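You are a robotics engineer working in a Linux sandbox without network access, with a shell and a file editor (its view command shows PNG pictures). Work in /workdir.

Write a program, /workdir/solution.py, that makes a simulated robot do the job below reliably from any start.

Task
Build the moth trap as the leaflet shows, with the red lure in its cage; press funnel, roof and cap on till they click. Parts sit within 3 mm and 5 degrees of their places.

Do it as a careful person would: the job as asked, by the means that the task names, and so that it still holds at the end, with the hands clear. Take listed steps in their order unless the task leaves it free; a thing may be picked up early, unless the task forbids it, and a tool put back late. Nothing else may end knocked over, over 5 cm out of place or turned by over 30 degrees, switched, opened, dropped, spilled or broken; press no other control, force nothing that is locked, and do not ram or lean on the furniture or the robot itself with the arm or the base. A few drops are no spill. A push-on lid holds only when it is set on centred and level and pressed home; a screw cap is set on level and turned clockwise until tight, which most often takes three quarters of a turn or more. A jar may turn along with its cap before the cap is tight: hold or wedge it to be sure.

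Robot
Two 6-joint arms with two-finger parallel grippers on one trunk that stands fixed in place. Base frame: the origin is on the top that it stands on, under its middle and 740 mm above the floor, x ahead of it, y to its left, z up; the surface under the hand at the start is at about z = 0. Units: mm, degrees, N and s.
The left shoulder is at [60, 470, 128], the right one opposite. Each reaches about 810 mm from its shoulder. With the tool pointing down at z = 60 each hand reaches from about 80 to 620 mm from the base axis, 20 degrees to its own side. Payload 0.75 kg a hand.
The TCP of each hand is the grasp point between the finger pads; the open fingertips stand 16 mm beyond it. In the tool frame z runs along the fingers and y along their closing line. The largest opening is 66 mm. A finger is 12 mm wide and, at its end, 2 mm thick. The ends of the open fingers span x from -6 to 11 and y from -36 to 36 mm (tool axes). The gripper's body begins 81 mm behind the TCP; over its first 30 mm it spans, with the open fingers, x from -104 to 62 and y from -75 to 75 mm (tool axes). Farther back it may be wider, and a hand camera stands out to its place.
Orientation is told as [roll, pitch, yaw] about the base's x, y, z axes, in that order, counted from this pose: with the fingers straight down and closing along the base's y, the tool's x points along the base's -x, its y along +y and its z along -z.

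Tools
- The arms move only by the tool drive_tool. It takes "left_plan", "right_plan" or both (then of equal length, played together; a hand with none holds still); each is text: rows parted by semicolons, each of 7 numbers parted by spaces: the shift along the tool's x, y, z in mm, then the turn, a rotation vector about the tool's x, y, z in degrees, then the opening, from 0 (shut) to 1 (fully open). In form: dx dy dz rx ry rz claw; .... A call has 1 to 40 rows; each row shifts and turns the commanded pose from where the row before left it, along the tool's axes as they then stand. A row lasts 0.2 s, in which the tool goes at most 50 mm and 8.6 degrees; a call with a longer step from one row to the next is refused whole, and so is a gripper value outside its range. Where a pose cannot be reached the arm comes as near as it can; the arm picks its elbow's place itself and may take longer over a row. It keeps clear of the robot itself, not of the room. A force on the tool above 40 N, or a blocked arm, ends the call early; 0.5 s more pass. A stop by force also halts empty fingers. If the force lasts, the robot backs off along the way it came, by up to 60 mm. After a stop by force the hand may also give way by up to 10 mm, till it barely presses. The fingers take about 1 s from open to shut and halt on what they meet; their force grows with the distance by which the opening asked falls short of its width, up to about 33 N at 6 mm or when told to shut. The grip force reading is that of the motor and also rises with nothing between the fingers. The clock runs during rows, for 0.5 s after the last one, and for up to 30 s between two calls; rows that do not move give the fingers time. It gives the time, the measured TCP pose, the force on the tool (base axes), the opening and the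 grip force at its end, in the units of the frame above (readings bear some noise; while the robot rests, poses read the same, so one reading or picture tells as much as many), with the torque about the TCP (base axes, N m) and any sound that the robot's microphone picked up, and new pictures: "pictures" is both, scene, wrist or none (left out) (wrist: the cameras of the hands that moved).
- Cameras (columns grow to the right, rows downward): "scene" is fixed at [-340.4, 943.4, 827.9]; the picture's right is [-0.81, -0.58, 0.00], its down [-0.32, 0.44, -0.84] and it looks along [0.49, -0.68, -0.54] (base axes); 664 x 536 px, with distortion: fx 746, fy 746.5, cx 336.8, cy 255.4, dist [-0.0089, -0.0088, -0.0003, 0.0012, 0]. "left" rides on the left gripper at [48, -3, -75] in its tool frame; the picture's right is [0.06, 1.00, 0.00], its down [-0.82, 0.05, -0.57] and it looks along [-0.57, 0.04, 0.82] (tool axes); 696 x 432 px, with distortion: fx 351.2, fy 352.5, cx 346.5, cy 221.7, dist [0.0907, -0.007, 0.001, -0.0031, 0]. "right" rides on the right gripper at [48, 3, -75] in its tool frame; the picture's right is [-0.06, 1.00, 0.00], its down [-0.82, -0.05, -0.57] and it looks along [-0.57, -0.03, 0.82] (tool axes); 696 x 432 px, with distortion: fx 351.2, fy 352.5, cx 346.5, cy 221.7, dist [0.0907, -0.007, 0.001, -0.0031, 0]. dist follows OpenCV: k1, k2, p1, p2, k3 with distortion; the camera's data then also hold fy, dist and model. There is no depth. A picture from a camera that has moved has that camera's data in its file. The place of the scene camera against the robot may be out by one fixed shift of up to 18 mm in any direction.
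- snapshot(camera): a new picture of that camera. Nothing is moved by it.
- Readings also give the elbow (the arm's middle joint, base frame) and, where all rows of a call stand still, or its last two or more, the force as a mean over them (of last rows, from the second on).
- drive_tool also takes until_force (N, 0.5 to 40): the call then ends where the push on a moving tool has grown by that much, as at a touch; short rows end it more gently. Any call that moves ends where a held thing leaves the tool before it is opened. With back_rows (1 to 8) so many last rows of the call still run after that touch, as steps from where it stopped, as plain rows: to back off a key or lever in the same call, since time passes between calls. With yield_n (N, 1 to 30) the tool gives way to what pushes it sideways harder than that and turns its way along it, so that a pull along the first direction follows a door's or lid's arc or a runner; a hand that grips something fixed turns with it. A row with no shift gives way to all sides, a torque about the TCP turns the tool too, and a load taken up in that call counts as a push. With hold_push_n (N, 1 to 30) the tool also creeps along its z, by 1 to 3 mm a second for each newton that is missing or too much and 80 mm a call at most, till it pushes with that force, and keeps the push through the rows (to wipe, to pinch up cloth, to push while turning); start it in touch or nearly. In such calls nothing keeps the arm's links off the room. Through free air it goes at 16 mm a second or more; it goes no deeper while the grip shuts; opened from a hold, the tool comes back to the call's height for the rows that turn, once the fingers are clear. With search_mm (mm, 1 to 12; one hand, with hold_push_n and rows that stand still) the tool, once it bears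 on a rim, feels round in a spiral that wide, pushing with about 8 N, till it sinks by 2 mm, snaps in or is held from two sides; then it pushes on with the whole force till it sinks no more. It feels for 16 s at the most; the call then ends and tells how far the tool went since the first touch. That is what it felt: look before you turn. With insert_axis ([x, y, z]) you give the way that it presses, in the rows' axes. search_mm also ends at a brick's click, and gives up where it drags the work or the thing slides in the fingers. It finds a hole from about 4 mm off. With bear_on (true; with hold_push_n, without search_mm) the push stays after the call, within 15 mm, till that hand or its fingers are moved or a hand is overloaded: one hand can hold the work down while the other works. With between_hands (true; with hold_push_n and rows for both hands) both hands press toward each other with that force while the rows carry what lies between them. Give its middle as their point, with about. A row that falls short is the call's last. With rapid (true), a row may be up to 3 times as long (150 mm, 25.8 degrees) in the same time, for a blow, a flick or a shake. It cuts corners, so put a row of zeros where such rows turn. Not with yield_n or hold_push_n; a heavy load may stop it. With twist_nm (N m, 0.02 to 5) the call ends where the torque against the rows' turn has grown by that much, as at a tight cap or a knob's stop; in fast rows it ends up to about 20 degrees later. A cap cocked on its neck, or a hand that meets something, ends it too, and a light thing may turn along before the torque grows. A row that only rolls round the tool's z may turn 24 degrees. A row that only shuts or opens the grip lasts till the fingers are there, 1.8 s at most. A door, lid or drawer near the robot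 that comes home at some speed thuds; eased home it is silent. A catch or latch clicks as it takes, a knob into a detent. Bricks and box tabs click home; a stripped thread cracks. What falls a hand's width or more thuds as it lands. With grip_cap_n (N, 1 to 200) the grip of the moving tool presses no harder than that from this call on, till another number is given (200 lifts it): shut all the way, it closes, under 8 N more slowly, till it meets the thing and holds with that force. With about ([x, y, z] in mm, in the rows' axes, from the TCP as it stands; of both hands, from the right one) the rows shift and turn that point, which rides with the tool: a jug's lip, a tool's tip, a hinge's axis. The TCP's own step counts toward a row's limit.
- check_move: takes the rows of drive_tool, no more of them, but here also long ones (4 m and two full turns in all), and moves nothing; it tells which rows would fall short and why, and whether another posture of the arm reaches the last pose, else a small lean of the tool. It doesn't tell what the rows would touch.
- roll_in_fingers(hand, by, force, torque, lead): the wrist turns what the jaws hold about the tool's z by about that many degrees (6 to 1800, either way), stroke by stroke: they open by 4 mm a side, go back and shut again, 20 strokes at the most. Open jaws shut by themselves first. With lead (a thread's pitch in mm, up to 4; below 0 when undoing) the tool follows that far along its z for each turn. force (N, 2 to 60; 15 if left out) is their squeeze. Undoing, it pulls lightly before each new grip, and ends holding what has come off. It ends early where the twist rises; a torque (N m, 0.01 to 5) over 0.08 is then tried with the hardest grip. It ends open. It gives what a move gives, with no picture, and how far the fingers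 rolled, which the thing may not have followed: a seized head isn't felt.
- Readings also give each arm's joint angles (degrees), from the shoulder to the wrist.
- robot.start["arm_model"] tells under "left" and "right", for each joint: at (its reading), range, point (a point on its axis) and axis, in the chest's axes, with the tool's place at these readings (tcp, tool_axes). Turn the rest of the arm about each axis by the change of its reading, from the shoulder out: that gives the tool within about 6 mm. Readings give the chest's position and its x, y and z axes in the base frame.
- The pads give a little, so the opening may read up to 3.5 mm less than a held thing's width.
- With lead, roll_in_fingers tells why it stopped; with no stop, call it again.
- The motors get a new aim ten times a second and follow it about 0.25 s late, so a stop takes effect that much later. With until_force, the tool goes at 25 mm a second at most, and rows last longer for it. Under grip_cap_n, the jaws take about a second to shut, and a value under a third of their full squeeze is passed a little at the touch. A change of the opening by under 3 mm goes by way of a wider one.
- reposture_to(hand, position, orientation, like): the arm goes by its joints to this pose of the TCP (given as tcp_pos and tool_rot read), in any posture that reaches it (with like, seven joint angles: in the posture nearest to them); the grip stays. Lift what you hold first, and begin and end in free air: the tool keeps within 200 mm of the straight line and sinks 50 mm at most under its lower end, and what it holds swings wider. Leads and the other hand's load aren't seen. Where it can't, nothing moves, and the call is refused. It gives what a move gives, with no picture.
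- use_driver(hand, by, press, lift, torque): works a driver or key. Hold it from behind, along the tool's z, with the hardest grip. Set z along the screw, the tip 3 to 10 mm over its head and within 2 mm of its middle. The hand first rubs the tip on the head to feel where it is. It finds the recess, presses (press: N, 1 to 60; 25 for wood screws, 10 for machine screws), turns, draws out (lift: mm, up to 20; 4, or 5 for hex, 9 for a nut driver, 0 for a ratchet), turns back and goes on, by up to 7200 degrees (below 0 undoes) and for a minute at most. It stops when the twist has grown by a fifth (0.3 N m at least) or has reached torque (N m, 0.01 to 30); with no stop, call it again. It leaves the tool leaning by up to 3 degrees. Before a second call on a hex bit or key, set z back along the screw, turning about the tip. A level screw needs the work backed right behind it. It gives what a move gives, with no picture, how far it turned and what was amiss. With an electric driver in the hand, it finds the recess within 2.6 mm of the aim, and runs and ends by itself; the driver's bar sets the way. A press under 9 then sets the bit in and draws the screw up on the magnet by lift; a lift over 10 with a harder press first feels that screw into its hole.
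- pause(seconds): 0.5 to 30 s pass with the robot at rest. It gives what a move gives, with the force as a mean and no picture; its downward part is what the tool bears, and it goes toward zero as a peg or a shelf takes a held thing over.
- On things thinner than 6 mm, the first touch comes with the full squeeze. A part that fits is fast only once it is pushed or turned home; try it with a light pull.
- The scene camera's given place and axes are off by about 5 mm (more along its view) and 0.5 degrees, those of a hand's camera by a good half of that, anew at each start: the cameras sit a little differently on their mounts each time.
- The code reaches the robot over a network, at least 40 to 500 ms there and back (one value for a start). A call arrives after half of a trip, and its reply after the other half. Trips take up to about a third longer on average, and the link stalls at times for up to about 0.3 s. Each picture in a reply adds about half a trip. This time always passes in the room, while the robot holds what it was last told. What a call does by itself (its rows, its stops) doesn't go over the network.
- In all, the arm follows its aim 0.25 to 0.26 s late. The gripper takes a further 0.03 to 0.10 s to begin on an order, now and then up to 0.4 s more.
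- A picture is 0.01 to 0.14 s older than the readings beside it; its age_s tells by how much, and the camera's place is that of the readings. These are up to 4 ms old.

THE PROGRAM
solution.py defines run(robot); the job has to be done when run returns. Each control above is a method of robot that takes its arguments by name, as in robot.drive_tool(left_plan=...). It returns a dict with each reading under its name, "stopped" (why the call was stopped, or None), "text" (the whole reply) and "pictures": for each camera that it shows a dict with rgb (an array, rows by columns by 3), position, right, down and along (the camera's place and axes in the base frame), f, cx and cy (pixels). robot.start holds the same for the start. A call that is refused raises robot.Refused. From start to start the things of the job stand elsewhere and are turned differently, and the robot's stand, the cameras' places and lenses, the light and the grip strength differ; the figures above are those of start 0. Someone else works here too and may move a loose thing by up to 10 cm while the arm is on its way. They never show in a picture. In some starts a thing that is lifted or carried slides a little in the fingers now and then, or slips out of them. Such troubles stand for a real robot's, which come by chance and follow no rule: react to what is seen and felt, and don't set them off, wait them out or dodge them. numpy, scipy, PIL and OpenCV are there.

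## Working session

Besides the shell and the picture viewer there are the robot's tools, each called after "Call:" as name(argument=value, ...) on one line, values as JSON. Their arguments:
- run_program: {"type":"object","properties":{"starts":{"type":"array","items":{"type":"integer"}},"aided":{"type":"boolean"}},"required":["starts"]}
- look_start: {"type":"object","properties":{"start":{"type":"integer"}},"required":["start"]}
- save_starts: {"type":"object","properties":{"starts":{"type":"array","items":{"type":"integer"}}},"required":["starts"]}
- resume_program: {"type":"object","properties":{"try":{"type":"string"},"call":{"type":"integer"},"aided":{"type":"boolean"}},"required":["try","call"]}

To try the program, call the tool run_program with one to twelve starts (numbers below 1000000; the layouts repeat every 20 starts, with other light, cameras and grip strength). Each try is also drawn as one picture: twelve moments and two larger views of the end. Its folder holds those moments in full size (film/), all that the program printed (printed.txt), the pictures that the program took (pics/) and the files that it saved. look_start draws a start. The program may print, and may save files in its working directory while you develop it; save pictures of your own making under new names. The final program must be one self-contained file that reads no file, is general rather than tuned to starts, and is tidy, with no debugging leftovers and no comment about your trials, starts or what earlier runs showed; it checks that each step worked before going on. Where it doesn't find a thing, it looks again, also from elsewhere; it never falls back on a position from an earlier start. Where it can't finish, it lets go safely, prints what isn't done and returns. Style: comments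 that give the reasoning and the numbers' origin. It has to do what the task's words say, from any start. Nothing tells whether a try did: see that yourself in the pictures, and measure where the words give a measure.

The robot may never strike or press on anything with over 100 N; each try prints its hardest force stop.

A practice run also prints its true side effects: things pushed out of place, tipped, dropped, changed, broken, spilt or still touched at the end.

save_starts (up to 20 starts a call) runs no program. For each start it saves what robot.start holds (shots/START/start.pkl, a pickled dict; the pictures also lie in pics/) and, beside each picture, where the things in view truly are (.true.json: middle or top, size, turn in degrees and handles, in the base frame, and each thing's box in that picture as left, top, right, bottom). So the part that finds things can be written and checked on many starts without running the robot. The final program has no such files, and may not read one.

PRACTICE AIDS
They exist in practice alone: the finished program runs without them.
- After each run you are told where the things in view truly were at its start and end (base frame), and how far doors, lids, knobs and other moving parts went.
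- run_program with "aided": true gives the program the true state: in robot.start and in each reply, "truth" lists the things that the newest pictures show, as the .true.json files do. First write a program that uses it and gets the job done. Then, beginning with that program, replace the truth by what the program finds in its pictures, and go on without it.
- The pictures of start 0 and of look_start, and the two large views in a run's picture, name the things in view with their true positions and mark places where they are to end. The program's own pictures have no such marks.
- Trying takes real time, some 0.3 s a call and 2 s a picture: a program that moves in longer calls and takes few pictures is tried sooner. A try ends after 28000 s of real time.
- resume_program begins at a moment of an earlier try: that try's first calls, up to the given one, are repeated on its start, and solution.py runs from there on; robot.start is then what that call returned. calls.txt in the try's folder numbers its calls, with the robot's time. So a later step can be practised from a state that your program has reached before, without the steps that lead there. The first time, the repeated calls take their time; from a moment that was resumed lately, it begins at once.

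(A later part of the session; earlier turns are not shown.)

```bash
cd /workdir; python dev/near.py 064
```

```text
064_start119 plans  aims {'roof': 3, 'cage': 2} F 0.9 2.4 10.6 |
064_start120 plans  aims  F 3.1 2.7 11.5 |
064_start121 plans {'pot': 3} aims  F 2.2 -1.9 11.0 | :gripFalse :gripFalse
064_start122 plans  aims  F 1.5 1.5 10.0 | funnel:seat[1.4, -3.2, -0.0, -0.1, 0.0] funnel:seat[1.4, -2.7, 0.9, 0.2, 0.3]
064_start123 plans  aims  F 2.2 3.7 9.7 |
064_start124 plans  aims  F 2.4 4.8 10.3 | cap:seat-hidden
064_start125 plans {'funnel': 2, 'lure': 2} aims  F 1.6 2.1 11.1 |
064_start126 plans  aims {'roof': 5} F -1.0 1.8 12.1 |
064_start127 plans {'roof': 2} aims {'cage': 3} F 0.7 -2.4 11.0 |
064_start128 plans {'funnel': 2} aims  F 3.0 2.6 9.4 |
064_start129 plans {'roof': 2} aims  F 2.5 4.7 9.0 |
064_start130 plans {'pot': 2, 'roof': 2, 'lure': 2} aims  F 1.1 0.9 8.3 | lure:gripFalse
```

```bash
cd /workdir; awk '/STEP funnel/,/STEP roof/' runs/064_start130/log.txt | grep -v settle | cut -c1-130 | tail -28; echo ======126;  awk '/STEP roof/,/STEP cage/' runs/064_start126/log.txt | grep -v settle | cut -c1-110 | tail -48; echo =====127; awk '/STEP roof/,/STEP lure/' runs/064_start127/log.txt | grep -v settle | cut -c1-110
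```

```text
  #24 c65 t118 left funnel:s(3,1,0)
  #25 c67 t126 left funnel:s(4,1,2)
  #26 c69 t131 right pot:t(3,-3,-1) funnel:s(2,-2,2) cage:s(2,0,-1)
  #27 c71 t140 right pot:s(3,-2,-1) funnel:s(3,-2,1)
  #28 c73 t144 right pot:s(3,-2,-0) funnel:s(3,-2,1) cap:s(2,-1,-0)
   doubt 0.48 [ 31.9 -57.5  57.1 150.7 -63.3 -40.9]
  #29 c78 t149 left funnel:s(3,-1,3)
  #30 c79 t149 right funnel:m(2,-3,1) cap:s(2,-1,-0)
  #31 c81 t153 right pot:s(2,-1,-0) funnel:m(2,-2,0) cage:s(2,-0,-1)
  #32 c83 t162 right pot:s(2,-1,-0) funnel:s(2,-2,0)
   doubt 0.39 [ 31.8 -57.4  63.6 146.7 -70.2 -39.3]
The funnel did not go in.
  #33 c86 t164 left funnel:s(2,-1,1)
  #34 c87 t164 right pot:s(2,-2,-0) funnel:s(2,-1,1)
  #35 c89 t173 right pot:s(2,-2,-0) funnel:s(2,-1,0) cap:s(2,-1,-0) cage:s(2,-0,-1) lure:t(4,0,-0)
   doubt 0.38 [ 31.2 -57.   63.1 146.5 -70.5 -39. ]
  #36 c92 t176 left funnel:s(2,-1,0)
  #37 c93 t176 right pot:s(2,-2,-0) funnel:s(2,-1,1) cage:s(2,-0,-1)
   doubt 0.57 [ 31.1 -56.9  63.1 146.6 -70.5 -38.9]
   aim 4 0.59 -5.3
   dip 5.5 2.4 [ 1.7 -0.3] -2.3 
   dip 7.5 2.8 [ 2.2 -1. ] 1.0 
   dip 9.5 3.0 [ 2.6 -1.5] 1.5 
  ! c101 t186 None snap left [435.7, -14.1, 163.0] 10.8
   press 0 [ 1.5 -0.2  0.5 -0.2 -0.1  0. ] [4.3, -6.3, 1.1] snap
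  #38 c106 t192 right pot:s(2,-1,-0) funnel:s(2,-1,-0) cage:s(2,-0,-1)
   seated seen [ 0.2 -0.2  0.1  0.1  0.  -0.2]
STEP roof
======126
  #29 c74 t152 right roof:s(-3,-3,-1)
  #30 c75 t152 left funnel:s(-2,-2,-0) roof:s(-2,-3,-1) cap:s(-4,-2,-0)
   doubt 0.59 [  26.7    0.1   25.9  -49.8 -121.4   23.6]
   aim 8 0.74 -4.9
   dip 5.5 -0.6 [-0.1  1.4] -1.9 
   dip 7.5 -2.1 [0.3 2.6] -0.8 
   dip 9.5 0.7 [1.  3.6] -0.3 
   dip 11.5 1.0 [2.2 4.9] 0.7 
  #31 c91 t171 right roof:s(-2,-2,-0)
  #32 c92 t171 left funnel:s(-2,-2,-0) roof:s(-2,-2,-0) cap:s(-4,-2,-0)
  #33 c95 t183 left funnel:s(-2,-2,-0) roof:s(-3,-3,-1)
   doubt 0.39 [  26.8    0.1   25.9  -49.8 -121.4   23.6]
   aim 5 0.38 -9.3
   dip 5.5 -5.5 [-1.1 -1.7] 0.1 
   dip 7.5 0.2 [-1.3 -2.5] -2.2 
   dip 9.5 -0.5 [-1.  -1.5] -1.2 
   dip 11.5 0.1 [-0.8 -0.7] 0.8 
  #34 c107 t197 right roof:s(-2,-2,-1)
  #35 c108 t197 left funnel:s(-2,-2,-0) roof:s(-2,-2,-1)
   doubt 0.6 [  26.8    0.1   25.9  -49.8 -121.4   23.6]
   aim 8 0.3 -6.1
   dip 5.5 -4.1 [ 0.4 -1.6] 0.1 
   dip 7.5 -1.8 [ 0. -1.] 1.5 
   dip 9.5 2.1 [ 0.1 -1.7] -0.9 
   dip 11.5 2.8 [-0.6 -1.6] 2.9 
  #36 c124 t215 right roof:s(-3,-3,-1)
  #37 c125 t215 left funnel:s(-2,-2,-0) roof:s(-3,-3,-1)
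  #38 c127 t218 left funnel:s(-2,-2,-0) roof:s(-3,-3,-0)
   doubt 0.55 [  26.8    0.1   26.   -49.9 -121.4   23.6]
   aim 4 0.5 -4.5
   dip 5.5 -0.3 [0.8 2.8] -1.5 
   dip 7.5 1.5 [0.9 2.9] 0.2 
   dip 9.5 2.1 [1.4 3.6] 4.3 
   dip 11.5 2.4 [1.4 3.6] 3.2 
  #39 c138 t230 right roof:s(-2,-3,-1)
  #40 c139 t230 left funnel:s(-2,-2,-0) roof:s(-3,-3,-1)
  #41 c141 t232 left funnel:s(-2,-2,-0) roof:s(-3,-2,-1)
   doubt 0.54 [  26.9    0.3   25.7  -49.5 -121.    23.7]
   aim 1 0.46 -3.6
   dip 5.5 -0.8 [ 0.9 -0.4] 0.0 
   dip 7.5 3.5 [ 0.  -0.4] 0.3 
   press 0 [ 0.3  0.7  0.8  0.1 -0.2  0.1] [2.6, 7.4, 1.1] 
   press 1 [-0.3 -0.6  0.8  0.4 -0.3 -0. ] [1.4, 6.6, 1.5] 
  ! c147 t240 None snap right [338.3, 146.5, 219.4] 40.7
   press 2 [-0.1 -1.9 -0.2  0.2 -0.2 -0. ] [0.9, 1.7, 1.8] snap
  #42 c152 t246 left funnel:s(-2,-3,-0) roof:s(-2,-3,-0)
   seated seen [-0.2  0.2 -0.5 -0.1 -0.1  0.8]
STEP cage
=====127
STEP roof
   plan roof (2.3, 'right', 30, 0, 66.0)
  #29 c75 t136 right roof:m(0,1,-0) cap:s(-3,-2,-0)
  #30 c78 t139 right roof:m(-5,-2,-0) cap:s(-3,-2,-0) cage:s(-4,-1,-1)
  #31 c79 t139 right roof:s(-5,-2,-0) cap:s(-3,-2,-0) cage:s(-4,-1,-1)
   plan roof (2.2, 'right', 30, 0, 66.0)
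  #32 c81 t143 right roof:s(-4,-1,-0) cap:s(-3,-1,-0) cage:s(-4,-0,-1)
  #33 c83 t145 right roof:s(-4,-1,-0) cap:s(-3,-1,-0) cage:s(-4,-1,-1)
  #34 c85 t147 right roof:s(-4,-0,-0) cap:s(-3,-2,-0) cage:s(-4,-1,-1)
   grip True [ 1.9  1.4 -0.1  0.2 -0.1 -0.2] 3.1
  #35 c91 t154 right roof:s(-3,-1,-1) cap:s(-3,-2,-0)
  #36 c93 t161 right roof:s(-3,-1,-0)
  #37 c95 t166 left funnel:s(-4,-1,-0) roof:s(-3,-0,-1) cap:s(-3,-2,-0)
  #38 c98 t177 left funnel:s(-4,-1,-0) roof:s(-3,-1,-1)
   doubt 0.41 [  18.2   -0.    33.9   19.2 -148.3   -5.1]
  #39 c102 t181 right roof:s(-4,-0,-0)
  #40 c103 t181 left funnel:s(-4,-1,-0) roof:s(-4,-0,-0)
   doubt 0.57 [  18.2   -0.    34.    19.2 -148.3   -5.1]
   aim 7 0.5 -7.3
   dip 5.5 2.0 [0.3 0.3] -2.7 
   dip 7.5 2.9 [0.5 0.2] -0.6 
   dip 9.5 4.8 [0.9 1.2] 0.8 
   press 0 [ 1.1  0.6  1.4  0.5 -0.2  0.2] [3.1, 6.4, 2.1] 
  ! c115 t195 None snap right [301.4, 61.1, 215.7] 40.5
   press 1 [ 0.5 -0.8  0.4  0.2 -0.2  0.1] [1.2, 1.6, -2.4] snap
  #41 c120 t201 left roof:s(-4,-0,0)
   seated seen [ 0.8  0.4  0.  -0.3  0.   0.4]
STEP cage
   plan cage (np.float64(2.9), 'right', 30, 0, 66.0)
  #42 c123 t210 right pot:t(-5,-2,-0) funnel:s(-5,-2,-0) cap:s(-3,-2,-0) cage:s(-4,-0,-1) lure:s(-4,-0,-0)
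  #43 c127 t214 right pot:t(-5,-1,-0) funnel:s(-5,-1,-0) cap:s(-3,-2,-0) cage:s(-4,-0,-1)
  #44 c129 t217 right pot:t(-5,-1,-0) cap:s(-3,-2,-0) cage:s(-4,-0,-1)
   grip True [ 0.4  0.1  0.4  0.1 -0.1 -0.1] 1.1
  #45 c134 t223 right funnel:s(-4,-1,-0) cage:s(-4,-1,1)
  #46 c136 t230 right roof:s(-4,-1,0) cage:s(-4,-0,0)
  #47 c138 t235 left roof:s(-4,-0,0) cage:s(-4,-0,0)
   doubt 0.32 [  22.7    0.1   40.6   96.4 -121.2  -25.4]
  #48 c142 t239 right roof:s(-4,-0,0) cage:s(-4,0,1)
  #49 c143 t239 left roof:s(-4,-0,0) cage:s(-4,-0,1)
   doubt 0.3 [  22.7    0.1   40.5   95.8 -121.7  -25.2]
   aim 2 0.31 -2.9
   dip 5.5 1.9 [ 0.5 -0.3] -1.2 
   dip 7.5 1.7 [1.4 1. ] 0.5 
   dip 9.5 1.4 [2.6 2.6] 1.7 
   dip 11.5 1.0 [4.3 5.2] 1.3 
  #50 c152 t249 right roof:s(-4,-0,0) cage:s(-4,-0,1)
  #51 c153 t249 left roof:s(-4,-0,0) cage:s(-4,-0,1)
   doubt 0.3 [  23.1    0.3   40.3   97.1 -120.3  -25.6]
   aim 8 0.24 -9.1
   dip 5.5 -1.7 [0.7 1.5] 1.6 
   dip 7.5 1.6 [0.9 2. ] 0.1 
   dip 9.5 1.6 [1.3 2.8] 3.6 
   dip 11.5 1.4 [1.9 3.3] 3.8 
  #52 c168 t266 right roof:s(-4,-1,0) cage:s(-4,-1,0)
  #53 c169 t266 left roof:s(-4,-1,0) cage:s(-4,-1,0)
   doubt 0.3 [  23.1    0.1   40.3   95.5 -121.3  -25.3]
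   aim 6 0.53 -4.8
   dip 5.5 -2.4 [ 0.4 -0.4] 1.9 
   dip 7.5 2.0 [-0.2 -1.3] -2.3 
   dip 9.5 4.9 [-0.2 -0.6] -2.4 
  #54 c184 t284 left roof:s(-4,-1,0) cage:s(-3,-2,-1)
   seated seen [ 0.2 -0.5 -0.6  0.3  0.5 -0. ]
STEP lure
```

Call:
run_program(starts=[131,132,133,134,135,136,137,138,139,140,141,142], aided=true)

```text
start 131: the program ran to its end; ended at 379 s after 206 calls; force stops 0; side effects: none; picture: runs/065_start131/film.png
truly, at the start (base frame, mm): trap pot middle [204.0, 45.0, 53.0], turned 180.0 degrees; lure cage middle [287.0, -85.0, 27.0], turned -91.0 degrees; moth lure middle [162.0, 188.0, 11.0], turned -169.0 degrees; trap funnel middle [175.0, 284.0, 44.0], turned 85.0 degrees; trap roof middle [161.0, -214.0, 20.0], turned -166.0 degrees; trap cap middle [403.0, 11.0, 13.0], turned -79.0 degrees; trap leaflet middle [550.0, 287.0, 133.0], turned -92.0 degrees
truly, at the end (base frame, mm): trap pot middle [202.0, 45.0, 53.0], turned 179.0 degrees; trap funnel middle [202.0, 45.0, 141.0], turned 72.0 degrees; trap roof middle [202.0, 45.0, 195.0], turned 162.0 degrees; trap cap middle [202.0, 45.0, 220.0], turned -69.0 degrees; trap leaflet middle [550.0, 287.0, 133.0], turned -92.0 degrees
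[c206] The trap is built.

start 132: the program ran to its end; ended at 404 s after 234 calls; force stops 0; side effects: none; picture: runs/065_start132/film.png
truly, at the start (base frame, mm): trap pot middle [368.0, 396.0, 53.0], turned -60.0 degrees; lure cage middle [265.0, 201.0, 27.0], turned 148.0 degrees; moth lure middle [275.0, -13.0, 11.0], turned 49.0 degrees; trap funnel middle [81.0, 248.0, 44.0], turned 109.0 degrees; trap roof middle [484.0, -55.0, 20.0], turned 123.0 degrees; trap cap middle [180.0, 106.0, 13.0], turned 174.0 degrees; trap leaflet middle [600.0, 392.0, 133.0], turned -91.0 degrees
truly, at the end (base frame, mm): trap pot middle [158.0, -22.0, 53.0], turned -115.0 degrees; lure cage middle [158.0, -22.0, 202.0], turned 135.0 degrees; trap funnel middle [158.0, -22.0, 141.0], turned 123.0 degrees; trap roof middle [158.0, -22.0, 195.0], turned 123.0 degrees; trap cap middle [158.0, -22.0, 220.0], turned -169.0 degrees
[c234] The trap is built.

start 133: the program ran to its end; ended at 344 s after 203 calls; force stops 0; side effects: none; picture: runs/065_start133/film.png
truly, at the start (base frame, mm): trap pot middle [318.0, -2.0, 53.0], turned 59.0 degrees; lure cage middle [133.0, 53.0, 27.0], turned -137.0 degrees; moth lure middle [109.0, -44.0, 11.0], turned 82.0 degrees; trap funnel middle [-53.0, 182.0, 44.0], turned 8.0 degrees; trap roof middle [39.0, -181.0, 20.0], turned -118.0 degrees; trap cap middle [226.0, -242.0, 13.0], turned 33.0 degrees; trap leaflet middle [329.0, 379.0, 133.0], turned -93.0 degrees
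truly, at the end (base frame, mm): trap pot middle [318.0, -5.0, 53.0], turned 58.0 degrees; trap funnel middle [318.0, -5.0, 141.0], turned 49.0 degrees; trap roof middle [318.0, -5.0, 195.0], turned -131.0 degrees; trap cap middle [318.0, -5.0, 220.0], turned 42.0 degrees; trap leaflet middle [329.0, 379.0, 133.0], turned -93.0 degrees
[c203] The trap is built.

start 134: the program ran to its end; ended at 451 s after 236 calls; force stops 0; side effects: none; picture: runs/065_start134/film.png
truly, at the start (base frame, mm): trap pot middle [213.0, -8.0, 53.0], turned -167.0 degrees; lure cage middle [207.0, 105.0, 27.0], turned -20.0 degrees; moth lure middle [430.0, 189.0, 11.0], turned -90.0 degrees; trap funnel middle [254.0, 293.0, 44.0], turned -69.0 degrees; trap roof middle [412.0, -234.0, 20.0], turned 135.0 degrees; trap cap middle [392.0, -77.0, 13.0], turned 143.0 degrees; trap leaflet middle [559.0, 378.0, 133.0], turned -87.0 degrees
truly, at the end (base frame, mm): trap pot middle [213.0, -11.0, 53.0], turned -167.0 degrees; trap funnel middle [213.0, -11.0, 141.0], turned 134.0 degrees; trap roof middle [213.0, -11.0, 195.0], turned 134.0 degrees; trap cap middle [213.0, -11.0, 220.0], turned 153.0 degrees; trap leaflet middle [559.0, 378.0, 133.0], turned -87.0 degrees
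[c31] Trouble: the funnel slipped out of the fingers.
[c87] Trouble: the roof slipped out of the fingers.
[c236] The trap is built.

start 135: the program ran to its end; ended at 405 s after 216 calls; force stops 0; side effects: none; picture: runs/065_start135/film.png
truly, at the start (base frame, mm): trap pot middle [190.0, 52.0, 53.0], turned 102.0 degrees; lure cage middle [376.0, 24.0, 27.0], turned 104.0 degrees; moth lure middle [211.0, 195.0, 11.0], turned -57.0 degrees; trap funnel middle [334.0, 350.0, 44.0], turned 50.0 degrees; trap roof middle [239.0, -159.0, 20.0], turned -127.0 degrees; trap cap middle [412.0, 92.0, 13.0], turned 134.0 degrees; trap leaflet middle [560.0, 327.0, 133.0], turned -89.0 degrees
truly, at the end (base frame, mm): trap pot middle [190.0, 52.0, 53.0], turned 102.0 degrees; trap funnel middle [190.0, 52.0, 141.0], turned -9.0 degrees; trap roof middle [190.0, 52.0, 195.0], turned -99.0 degrees; trap cap middle [190.0, 52.0, 220.0], turned 109.0 degrees; trap leaflet middle [560.0, 327.0, 133.0], turned -89.0 degrees
[c216] The trap is built.

start 136: the program ran to its end; ended at 433 s after 233 calls; force stops 0; side effects: none; picture: runs/065_start136/film.png
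truly, at the start (base frame, mm): trap pot middle [408.0, 75.0, 53.0], turned -97.0 degrees; lure cage middle [226.0, 118.0, 27.0], turned -87.0 degrees; moth lure middle [263.0, 52.0, 11.0], turned 91.0 degrees; trap funnel middle [300.0, 385.0, 44.0], turned 143.0 degrees; trap roof middle [302.0, -245.0, 20.0], turned -55.0 degrees; trap cap middle [472.0, -143.0, 13.0], turned -73.0 degrees; trap leaflet middle [650.0, 322.0, 133.0], turned -87.0 degrees
truly, at the end (base frame, mm): trap pot middle [180.0, -57.0, 53.0], turned -127.0 degrees; trap funnel middle [180.0, -57.0, 141.0], turned 121.0 degrees; trap roof middle [180.0, -57.0, 195.0], turned -59.0 degrees; trap cap middle [180.0, -57.0, 220.0], turned -40.0 degrees
[c233] The trap is built.

start 137: the program ran to its end; ended at 402 s after 196 calls; force stops 0; side effects: none; picture: runs/065_start137/film.png
truly, at the start (base frame, mm): trap pot middle [149.0, 60.0, 53.0], turned -176.0 degrees; lure cage middle [271.0, -23.0, 27.0], turned 166.0 degrees; moth lure middle [255.0, 254.0, 11.0], turned 103.0 degrees; trap funnel middle [139.0, 253.0, 44.0], turned 116.0 degrees; trap roof middle [41.0, -272.0, 20.0], turned -138.0 degrees; trap cap middle [241.0, -94.0, 13.0], turned 70.0 degrees; trap leaflet middle [395.0, 308.0, 133.0], turned -94.0 degrees
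truly, at the end (base frame, mm): trap pot middle [149.0, 61.0, 53.0], turned -176.0 degrees; trap funnel middle [149.0, 61.0, 141.0], turned 131.0 degrees; trap roof middle [149.0, 61.0, 195.0], turned 131.0 degrees; trap cap middle [149.0, 61.0, 220.0], turned 114.0 degrees; trap leaflet middle [395.0, 308.0, 133.0], turned -94.0 degrees
[c196] The trap is built.

start 138: the program ran to its end; ended at 401 s after 197 calls; force stops 0; side effects: none; picture: runs/065_start138/film.png
truly, at the start (base frame, mm): trap pot middle [286.0, 30.0, 53.0], turned 7.0 degrees; lure cage middle [96.0, 273.0, 27.0], turned -82.0 degrees; moth lure middle [126.0, 348.0, 11.0], turned 72.0 degrees; trap funnel middle [308.0, 298.0, 44.0], turned -150.0 degrees; trap roof middle [260.0, -232.0, 20.0], turned -40.0 degrees; trap cap middle [227.0, 158.0, 13.0], turned 31.0 degrees; trap leaflet middle [553.0, 322.0, 133.0], turned -91.0 degrees
truly, at the end (base frame, mm): trap pot middle [287.0, 28.0, 53.0], turned 6.0 degrees; trap funnel middle [287.0, 28.0, 141.0], turned -179.0 degrees; trap roof middle [287.0, 28.0, 195.0], turned 2.0 degrees; trap cap middle [287.0, 28.0, 220.0], turned 23.0 degrees; trap leaflet middle [553.0, 322.0, 133.0], turned -91.0 degrees
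[c197] The trap is built.

start 139: the program ran to its end; ended at 532 s after 289 calls; force stops 0; side effects: none; picture: runs/065_start139/film.png
truly, at the start (base frame, mm): trap pot middle [327.0, 105.0, 53.0], turned -1.0 degrees; lure cage middle [267.0, -13.0, 27.0], turned -159.0 degrees; moth lure middle [283.0, -61.0, 11.0], turned 58.0 degrees; trap funnel middle [342.0, 357.0, 44.0], turned 48.0 degrees; trap roof middle [500.0, -311.0, 20.0], turned -85.0 degrees; trap cap middle [183.0, -119.0, 13.0], turned -76.0 degrees; trap leaflet middle [600.0, 301.0, 133.0], turned -94.0 degrees
truly, at the end (base frame, mm): trap pot middle [326.0, 103.0, 53.0], turned -1.0 degrees; trap funnel middle [326.0, 103.0, 141.0], turned 9.0 degrees; trap roof middle [326.0, 103.0, 195.0], turned -81.0 degrees; trap cap middle [326.0, 103.0, 220.0], turned -47.0 degrees
[c114] Trouble: the cage can't be brought to its seat as it is held.
[c160] Trouble: the cage can't be brought to its seat as it is held.
[c289] The trap is built.

start 140: the program ran to its end; ended at 345 s after 211 calls; force stops 0; side effects: none; picture: runs/065_start140/film.png
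truly, at the start (base frame, mm): trap pot middle [210.0, 71.0, 53.0], turned -122.0 degrees; lure cage middle [157.0, 288.0, 27.0], turned 98.0 degrees; moth lure middle [345.0, 164.0, 11.0], turned 8.0 degrees; trap funnel middle [290.0, 325.0, 44.0], turned 136.0 degrees; trap roof middle [273.0, -186.0, 20.0], turned 178.0 degrees; trap cap middle [348.0, 66.0, 13.0], turned -53.0 degrees; trap leaflet middle [559.0, 237.0, 133.0], turned -89.0 degrees
truly, at the end (base frame, mm): trap pot middle [157.0, -18.0, 53.0], turned -122.0 degrees; trap funnel middle [157.0, -18.0, 141.0], turned 78.0 degrees; trap roof middle [157.0, -18.0, 195.0], turned 167.0 degrees; trap cap middle [157.0, -18.0, 220.0], turned -63.0 degrees
[c211] The trap is built.

start 141: the program ran to its end; ended at 541 s after 283 calls; force stops 0; side effects: none; picture: runs/065_start141/film.png
truly, at the start (base frame, mm): trap pot middle [518.0, -6.0, 53.0], turned -81.0 degrees; lure cage middle [225.0, 157.0, 27.0], turned -89.0 degrees; moth lure middle [323.0, 185.0, 11.0], turned -119.0 degrees; trap funnel middle [272.0, 343.0, 44.0], turned -162.0 degrees; trap roof middle [306.0, -197.0, 20.0], turned 4.0 degrees; trap cap middle [389.0, 133.0, 13.0], turned -95.0 degrees; trap leaflet middle [617.0, 421.0, 133.0], turned -90.0 degrees
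truly, at the end (base frame, mm): trap pot middle [209.0, -3.0, 53.0], turned -67.0 degrees; trap funnel middle [209.0, -3.0, 141.0], turned 163.0 degrees; trap roof middle [209.0, -3.0, 195.0], turned -17.0 degrees; trap cap middle [209.0, -3.0, 220.0], turned -133.0 degrees
[c165] Trouble: the lure slipped out of the fingers.
[c193] Trouble: the lure slipped out of the fingers.
[c283] The trap is built.

start 142: the program ran to its end; ended at 419 s after 228 calls; force stops 0; side effects: none; picture: runs/065_start142/film.png
truly, at the start (base frame, mm): trap pot middle [421.0, 93.0, 53.0], turned 33.0 degrees; lure cage middle [413.0, -72.0, 27.0], turned -41.0 degrees; moth lure middle [296.0, 67.0, 11.0], turned 29.0 degrees; trap funnel middle [327.0, 374.0, 44.0], turned 115.0 degrees; trap roof middle [199.0, -170.0, 20.0], turned -24.0 degrees; trap cap middle [232.0, 114.0, 13.0], turned 112.0 degrees; trap leaflet middle [633.0, 366.0, 133.0], turned -92.0 degrees
truly, at the end (base frame, mm): trap pot middle [162.0, -1.0, 53.0], turned 17.0 degrees; lure cage middle [162.0, 0.0, 202.0], turned -9.0 degrees; trap funnel middle [162.0, -1.0, 141.0], turned 46.0 degrees; trap roof middle [162.0, -1.0, 195.0], turned -44.0 degrees; trap cap middle [162.0, -1.0, 220.0], turned 138.0 degrees
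[c228] The trap is built.
```

```bash
cd /workdir; python dev/near.py 065
```

```text
065_start131 plans  aims  F 1.6 3.4 11.8 |
065_start132 plans  aims  F 4.7 3.0 12.4 |
065_start133 plans  aims  F 2.5 -2.2 9.5 |
065_start134 plans {'funnel': 2, 'roof': 2} aims  F 2.2 2.2 10.7 |
065_start135 plans  aims  F 0.5 5.8 11.4 |
065_start136 plans {'funnel': 2} aims  F 1.2 -1.9 9.5 |
065_start137 plans  aims  F -1.9 5.1 9.8 |
065_start138 plans  aims  F 1.2 1.0 11.0 |
065_start139 plans {'cage': 5} aims  F 0.5 2.5 9.8 | again cage:gripFalse
065_start140 plans  aims  F 1.8 1.6 10.7 |
065_start141 plans {'lure': 4} aims  F 0.2 -2.0 11.2 |
065_start142 plans  aims  F 1.9 -2.0 11.8 |
```

```bash
cd /workdir; awk '/STEP cage/,/STEP lure/' runs/065_start139/log.txt | grep -v settle | cut -c1-120 | head -62
```

```text
STEP cage
   plan cage (np.float64(5.0), 'right', 40, 0, 66.0)
  #35 c102 t195 right pot:t(-0,0,-1) funnel:s(-0,0,-0) roof:s(-0,0,-0) cage:s(-2,-0,-1)
  #36 c105 t198 right pot:s(-0,1,-0) funnel:s(-0,0,-0) cage:s(-2,-0,-1)
  #37 c108 t202 right pot:s(-0,1,-1) funnel:s(-0,0,-0) cage:s(-2,-1,-1) lure:s(-1,0,-0)
   grip True [ 0.8  0.6  1.4  0.4 -0.1  0.3] 1.4
  #38 c114 t210 right funnel:s(-0,0,-0) cage:s(-2,-0,-0)
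Trouble: the cage can't be brought to its seat as it is held.
  #39 c115 t210 right funnel:s(-0,0,-0) cage:s(-2,-0,-0)
  #40 c117 t216 right cage:s(-2,-1,-1) lure:s(-1,0,-0)
   put 6 [-0.1  2.5  0.1 -0.4  0.7  0.3] 11.3
  #41 c126 t228 right funnel:s(0,0,-0) roof:s(0,0,-0) cage:s(-1,-0,-1) lure:s(-1,1,-0)
STEP cage
   plan cage (np.float64(4.4), 'left', 40, 0, 66.0)
  #42 c130 t242 left cage:s(-1,-0,-1)
  #43 c135 t248 left cage:s(-1,-0,-1)
  #44 c140 t254 left cage:s(-1,0,-1)
   grip False [ -1.4   2.4 -10.6   0.9   0.3   0.1] -2.4
  #45 c147 t264 right roof:s(0,0,-0) cap:s(-1,-0,-0) cage:s(-1,-1,-1)
   plan cage (np.float64(5.0), 'right', 40, 0, 66.0)
  #46 c151 t278 right cage:s(-1,-0,-1) lure:s(-1,1,-0)
  #47 c153 t280 right cage:s(-1,-0,-1) lure:s(-1,1,-0)
  #48 c155 t282 right cage:s(-1,-1,-1) lure:s(-1,1,-0)
   grip True [ 0.8 -0.6  0.6  0.1 -0.  -0. ] 0.5
  #49 c160 t289 right cage:s(-1,-1,-0) lure:s(-1,1,-0)
Trouble: the cage can't be brought to its seat as it is held.
  #50 c161 t289 right cage:s(-1,-1,-0) lure:s(-1,1,-0)
  #51 c163 t291 right cage:s(-2,-0,-0) lure:s(-1,1,-0)
   put 6 [ 1.9  2.3  0.1 -0.4  0.4 -0.1] 9.6
  #52 c171 t303 right cage:s(-1,0,-0) lure:s(-0,1,-0)
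STEP cage
   plan cage (np.float64(5.0), 'right', 40, 0, 66.0)
  #53 c174 t311 right funnel:s(0,0,-0) roof:s(0,0,-0) cage:g(97,2,-0) lure:s(-0,1,-0)
  #54 c177 t316 scene funnel:s(0,0,-0) roof:s(0,0,-0) cap:s(-1,-0,-0) cage:m(-1,1,-1) lure:s(-0,1,-0)
  #55 c179 t321 right pot:s(0,1,-0) funnel:t(0,0,-0) cap:s(-1,-0,-0) cage:s(-1,0,-1) lure:s(-0,1,-0)
   plan cage (3.3, 'left', 40, 0, 66.0)
  #56 c182 t332 left cage:s(-1,-0,-1)
  #57 c184 t335 left cage:s(-1,-0,-1)
  #58 c189 t340 left cage:s(-1,1,-1)
   grip True [ 0.   0.4 -2.  -0.   0.1 -0.1] -1.3
  #59 c197 t350 left cage:s(-1,-1,-1)
  #60 c199 t358 left roof:s(-1,1,-0) cage:s(-1,-0,-0)
  #61 c201 t365 right roof:s(-1,1,-0) cage:s(-0,-0,0)
   doubt 0.46 [  27.9   -1.4   35.3  -87.7 -113.5   30.8]
  #62 c204 t368 left roof:s(-1,1,-0) cage:s(-1,-0,-1)
  #63 c205 t368 right roof:s(-1,1,-0) cage:s(-1,-0,0)
   doubt 0.39 [  28.    -1.5   35.2  -86.3 -113.9   30.3]
   aim 1 0.42 -2.4
   dip 5.5 2.4 [ 1.  -1.4] 1.4 
   dip 7.5 5.1 [ 1.6 -2.1] 0.0 
  #64 c214 t382 right roof:s(-0,1,-0) cage:s(-0,1,-1)
   seated seen [-0.   0.4  0.1 -0.5  0.   0. ]
STEP lure
```

```bash
cd /workdir; ls dev dev/src; cat dev/final.sh; wc -l dev/src/*.py; ls runs | tail -15
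```

```text
dev:
__pycache__
ba.py
ba4.pkl
build.sh
crop.py
dims.py
ed.py
final.sh
fing.py
geo.py
head.txt
lib0.py
lint.py
mk.sh
mont.py
mv.py
near.py
rec.py
replay.py
sh2.py
sheet.py
show.py
sol.py
sol_old.py
solution_final_1.py
solution_safe_1.py
src
src_v1
sum.py
t1.py
t10.py
t11.py
t12.py
t13.py
t14.py
t15.py
t16.py
t17.py
t18.py
t19.py
t2.py
t20.py
t21.py
t22.py
t23.py
t24.py
t25.py
t26.py
t27.py
t28.py
t29.py
t3.py
t30.py
t31.py
t32.py
t33.py
t34.py
t35.py
t36.py
t37.py
t38.py
t39.py
t4.py
t40.py
t41.py
t42.py
t5.py
t6.py
t7.py
t8.py
t9.py
v
viz.py
x1.py
x2.py
x3.py
x3t.py
x4.py
x5.py
x6.py
xdeaf.py
xdev.py
xdrop.py
xlib.py
xmend.py
xp_head.py
xp_pop.py
zoom.py

dev/src:
a_base.py
b_view.py
c_world.py
d_arm.py
e_plan.py
f_job.py
#!/bin/sh
# the clean, self-contained program
cd /workdir; cat dev/head.txt dev/src/*.py | grep -v '# DEV' > solution.py; python -m py_compile solution.py && wc -l solution.py
   332 dev/src/a_base.py
   507 dev/src/b_view.py
   344 dev/src/c_world.py
   364 dev/src/d_arm.py
   175 dev/src/e_plan.py
   566 dev/src/f_job.py
  2288 total
064_start128
064_start129
064_start130
065_start131
065_start132
065_start133
065_start134
065_start135
065_start136
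065_start137
065_start138
065_start139
065_start140
065_start141
065_start142
```

```bash
cd /workdir; cat dev/src/e_plan.py
```

```text
# ----------------------------------------------------------------------------
# How the parts are held and where they go
# ----------------------------------------------------------------------------

# The spot that the pads pinch: its distance from the part's axis, its height and the part's width there;
# and how far the fingertips reach past it. The pot is taken by its rim, the funnel by a post, the roof
# by its boss and the cage by its collar.
Hold = namedtuple("Hold", "radius height width depth")
HOLDS = {"pot": Hold(63, 98, 4.4, 10), "funnel": Hold(POST_CIRCLE, 58, 12, 10), "roof": Hold(0, 26.5, 42, 5),
         "cage": Hold(0, 41, 31, 11), "lure": Hold(0, 18, 13, 5), "cap": Hold(0, 17, 42, 9)}

# In the leaflet's order: what a part sits on and how high; how far above that it enters its tight fit;
# and how far above that it is let go, as the fingers can't follow. Parts that click go all the way.
Seat = namedtuple("Seat", "base height entry release")
SEATS = {"funnel": Seat("pot", 97, 8, 0), "roof": Seat("funnel", 78, 9.5, 0),
         "cage": Seat("roof", 0, 40, 16), "lure": Seat("cage", 2, 51, 46), "cap": Seat("roof", 32, 10, 0)}

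# The parts that click, the weakest catch first: the most force to use, twice what it should take or more,
# and a spot (distance from the axis, height) on which fingertips can press the fitted part.
Catch = namedtuple("Catch", "force radius height")
CATCHES = {"funnel": Catch(18, 56, 35.5), "roof": Catch(22, 40, 17.3), "cap": Catch(26, 0, 25.5)}
HOVER = 30.0        # the height over a part or its entry from which the hand comes straight down
RELEASE = 14.0      # by how much the fingers open to let go

Grasp = namedtuple("Grasp", "cost side tool opening")


def awkwardness(side, tool):
    """Zero for a hand that leans away from its shoulder by 20 degrees, which suits both the table
    and the top of the trap; it grows with a turned wrist and a stretched elbow."""
    joints = inverse(side, tool)
    if not within_range(joints, 4):
        return np.inf
    easy = tool_pose(tool[:3, 3], radial(side, tool[:3, 3]), 20)
    turn = rotvec(easy[:3, :3].T @ tool[:3, :3])
    return norm(turn * [1 / 15, 1 / 12, 1 / 40]) + max(50 - joints[2], 0) / 10


def tightness(clearance, least, ample):
    return np.inf if clearance < least else 4 * max(ample - clearance, 0) / (ample - least)


def grips(name, place):
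    """Tool poses that hold the part. The gripper's body clears the table at leans of -40 to 50 degrees."""
    hold, toppled = HOLDS[name], name in SMALL and tilt(place) > 45
    pad = TIP - hold.depth * UP
    turns = bearing(place[:3, 2]) + np.array([0, 180]) if toppled and tilt(place) < 135 else np.arange(0, 360, 15)
    for turn, lean in grid(turns, np.arange(-10 if tilt(place) < 10 else -40, 51, 10)):
        tool = tool_pose([0, 0, 0], turn, lean)
        if not toppled:
            tool = pose(turn=place[:3, :3]) @ tool
        # Rim and posts are pinched from inside and outside, so that the pads bear the overhang.
        for angle in (turn + 90, turn - 90) if hold.radius else (0,):
            if name == "funnel":
                if abs(wrap(angle - 45, 90)) > 30:
                    continue
                angle -= wrap(angle - 45, 90)
            tool[:3, 3] = apply(place, hold.radius * outward(angle) + hold.height * UP) - tool[:3, :3] @ pad
            lowest = (apply(tool, FINGER[:, :3])[:, 2] - FINGER[:, 3]).min()
            yield raised(tool, max(1 - lowest, 0))


def best_grasp(world, name, places, afterward):
    """The best way to take a part, or None; afterward(side, tool) is the cost of what follows."""
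    def repeats(side, tool):    # a grasp is needed again only if it has failed, so others gain on it
        return sum(norm(between(earlier, tool)) < 20 for earlier in world.grasps[side])

    options = sorted(((awkwardness(side, tool) + 2 * repeats(side, tool), side, tool)
                      for tool in grips(name, places[name]) for side in SIDES), key=lambda option: option[0])
    rest = {other: place for other, place in places.items() if other != name}
    rooms = {side: Room(world, side, rest, alone=True) for side in SIDES}
    best, later = Grasp(20, None, None, 0), {}
    for cost, side, tool in options:
        if cost > best.cost:
            break
        # Grasps that differ only by a turn about the part's axis lead on alike, but for the roof.
        held = inv(tool) @ places[name]
        kind = (side, *np.round(held[:3, 2:].ravel(), 1), round(held[1, 0], 2) * (name == "roof"))
        for opening in sorted({OPENING, min(HOLDS[name].width + 18, OPENING)}, reverse=True):
            total = cost + (opening < OPENING) + later.get(kind, 0)
            free = np.inf
            for height in (0, HOVER, 2 * HOVER):
                if total + tightness(free, 3, 18) < best.cost:
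                    # The table's height is known best: 3 mm over it do as well as 18 from the rest.
                    free = min(free, rooms[side].clearance(raised(tool, height), opening, floor=-15))
            total += tightness(free, 3, 18)
            way_in = (inv(places[name]) @ raised(tool, height) for height in (0, 12, 25, 45))
            if total < best.cost and all(SHAPES[name].distance(moved(at, hand_balls(opening))) > 0.5 for at in way_in):
                if kind not in later:
                    later[kind] = afterward(side, tool)
                    total += later[kind]
                if total < best.cost:
                    best = Grasp(total, side, tool, opening)
    return best if best.side else None


def best_turn_at(room, name, goal, held, heights, four_ways=False):
    """Cost and turn about the goal's axis with which the hand best brings a part there.

    held is the part's pose in the tool frame; the hand must be free at both heights over the goal.
    """
    options = []
    # One of the free turns lays the fingers' closing line along the goal's y, which is level.
    for turn in range(0, 360, 90) if four_ways else np.arange(90, 450, 15) - bearing(held[1, :3]):
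        tools = [raised(goal @ pose(turn=rot(turn * UP)), height) @ inv(held) for height in heights]
        options.append((max(awkwardness(room.side, tool) for tool in tools), turn, tools))
    best, width = (np.inf, None), HOLDS[name].width
    for cost, turn, (low, high) in sorted(options, key=lambda option: option[0]):
        if cost >= best[0]:
            break
        cost += tightness(room.clearance(high, width), 5, 15) + tightness(
            min(room.clearance(low, gap, floor=-2) for gap in (width, width + RELEASE)), 0.5, 3)
        if cost < best[0]:
            best = cost, turn
    return best


def seating(world, side, name, places, held):
    """Cost and turn for putting a held part in its seat. The roof fits in four turns only."""
    seat = SEATS[name]
    room = Room(world, side, {other: place for other, place in places.items() if other != name}, alone=True)
    return best_turn_at(room, name, places[seat.base] @ pose(seat.height * UP), held,
                        (seat.release, seat.entry + HOVER), name == "roof")


def plan_fitting(world, name, places):
    """The best grasp with which a part can go straight into its seat, or None."""
    return best_grasp(world, name, places, lambda side, tool: seating(
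        world, side, name, places, inv(tool) @ places[name])[0])


def plan_push(world, name):
    """Side and tool pose with which shut fingers bear on a fitted part, or None.

    They point toward its axis, so leaning they also reach under the roof.
    """
    catch, options = CATCHES[name], []
    for side in SIDES:
        room = Room(world, side, alone=True)
        for heading, lean in grid(range(0, 360, 10), range(0, 71, 10)):
            tool = tool_pose([0, 0, 0], heading, lean)
            spot = apply(world.place(name), catch.height * UP) - catch.radius * outward(heading)
            tool = pose(spot - apply(tool, TIP + 4 * X_AXIS * (lean > 0))) @ tool     # the tips' lower corner
            if awkwardness(side, tool) < 10:
                free = min(room.clearance(at, 0) for at in (raised(tool, 8), backed_off(tool)))
                options.append((awkwardness(side, tool) + tightness(free, 4, 10), side, tool))
    cost, side, tool = min(options, key=lambda option: option[0], default=(np.inf, None, None))
    return (side, tool) if cost < np.inf else None


def backed_off(tool):
    return raised(tool, 8) @ pose(-50 * UP)


def cost_of_rest(world, names, places):
    """Of fitting these parts one after the other, with the trap growing where it stands."""
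    places, total = dict(places), 0
    for name in names:
        grasp = plan_fitting(world, name, places)
        if grasp is None:
            return np.inf
        places[name] = places[SEATS[name].base] @ pose(SEATS[name].height * UP)
        # Near the end of its reach of 810 mm, the other hand gets no close view of the seat.
        total += grasp.cost + max(norm(places[name][:3, 3] - SHOULDER[other_side(grasp.side)]) - 760, 0) / 40
    return total


def elbow_room(world, spot, radius, places):
    """How far a disc on the table stands from the other things."""
    room = Room(world, SIDES[0], {}, alone=True)
    fixed = room.distance(np.array([[*spot, 0, radius]]), floor=-np.inf)
    return min([fixed] + [norm(apply(place, SHAPES[name].middle)[:2] - spot) - radius - SHAPES[name].radius
                          for name, place in places.items()])
```

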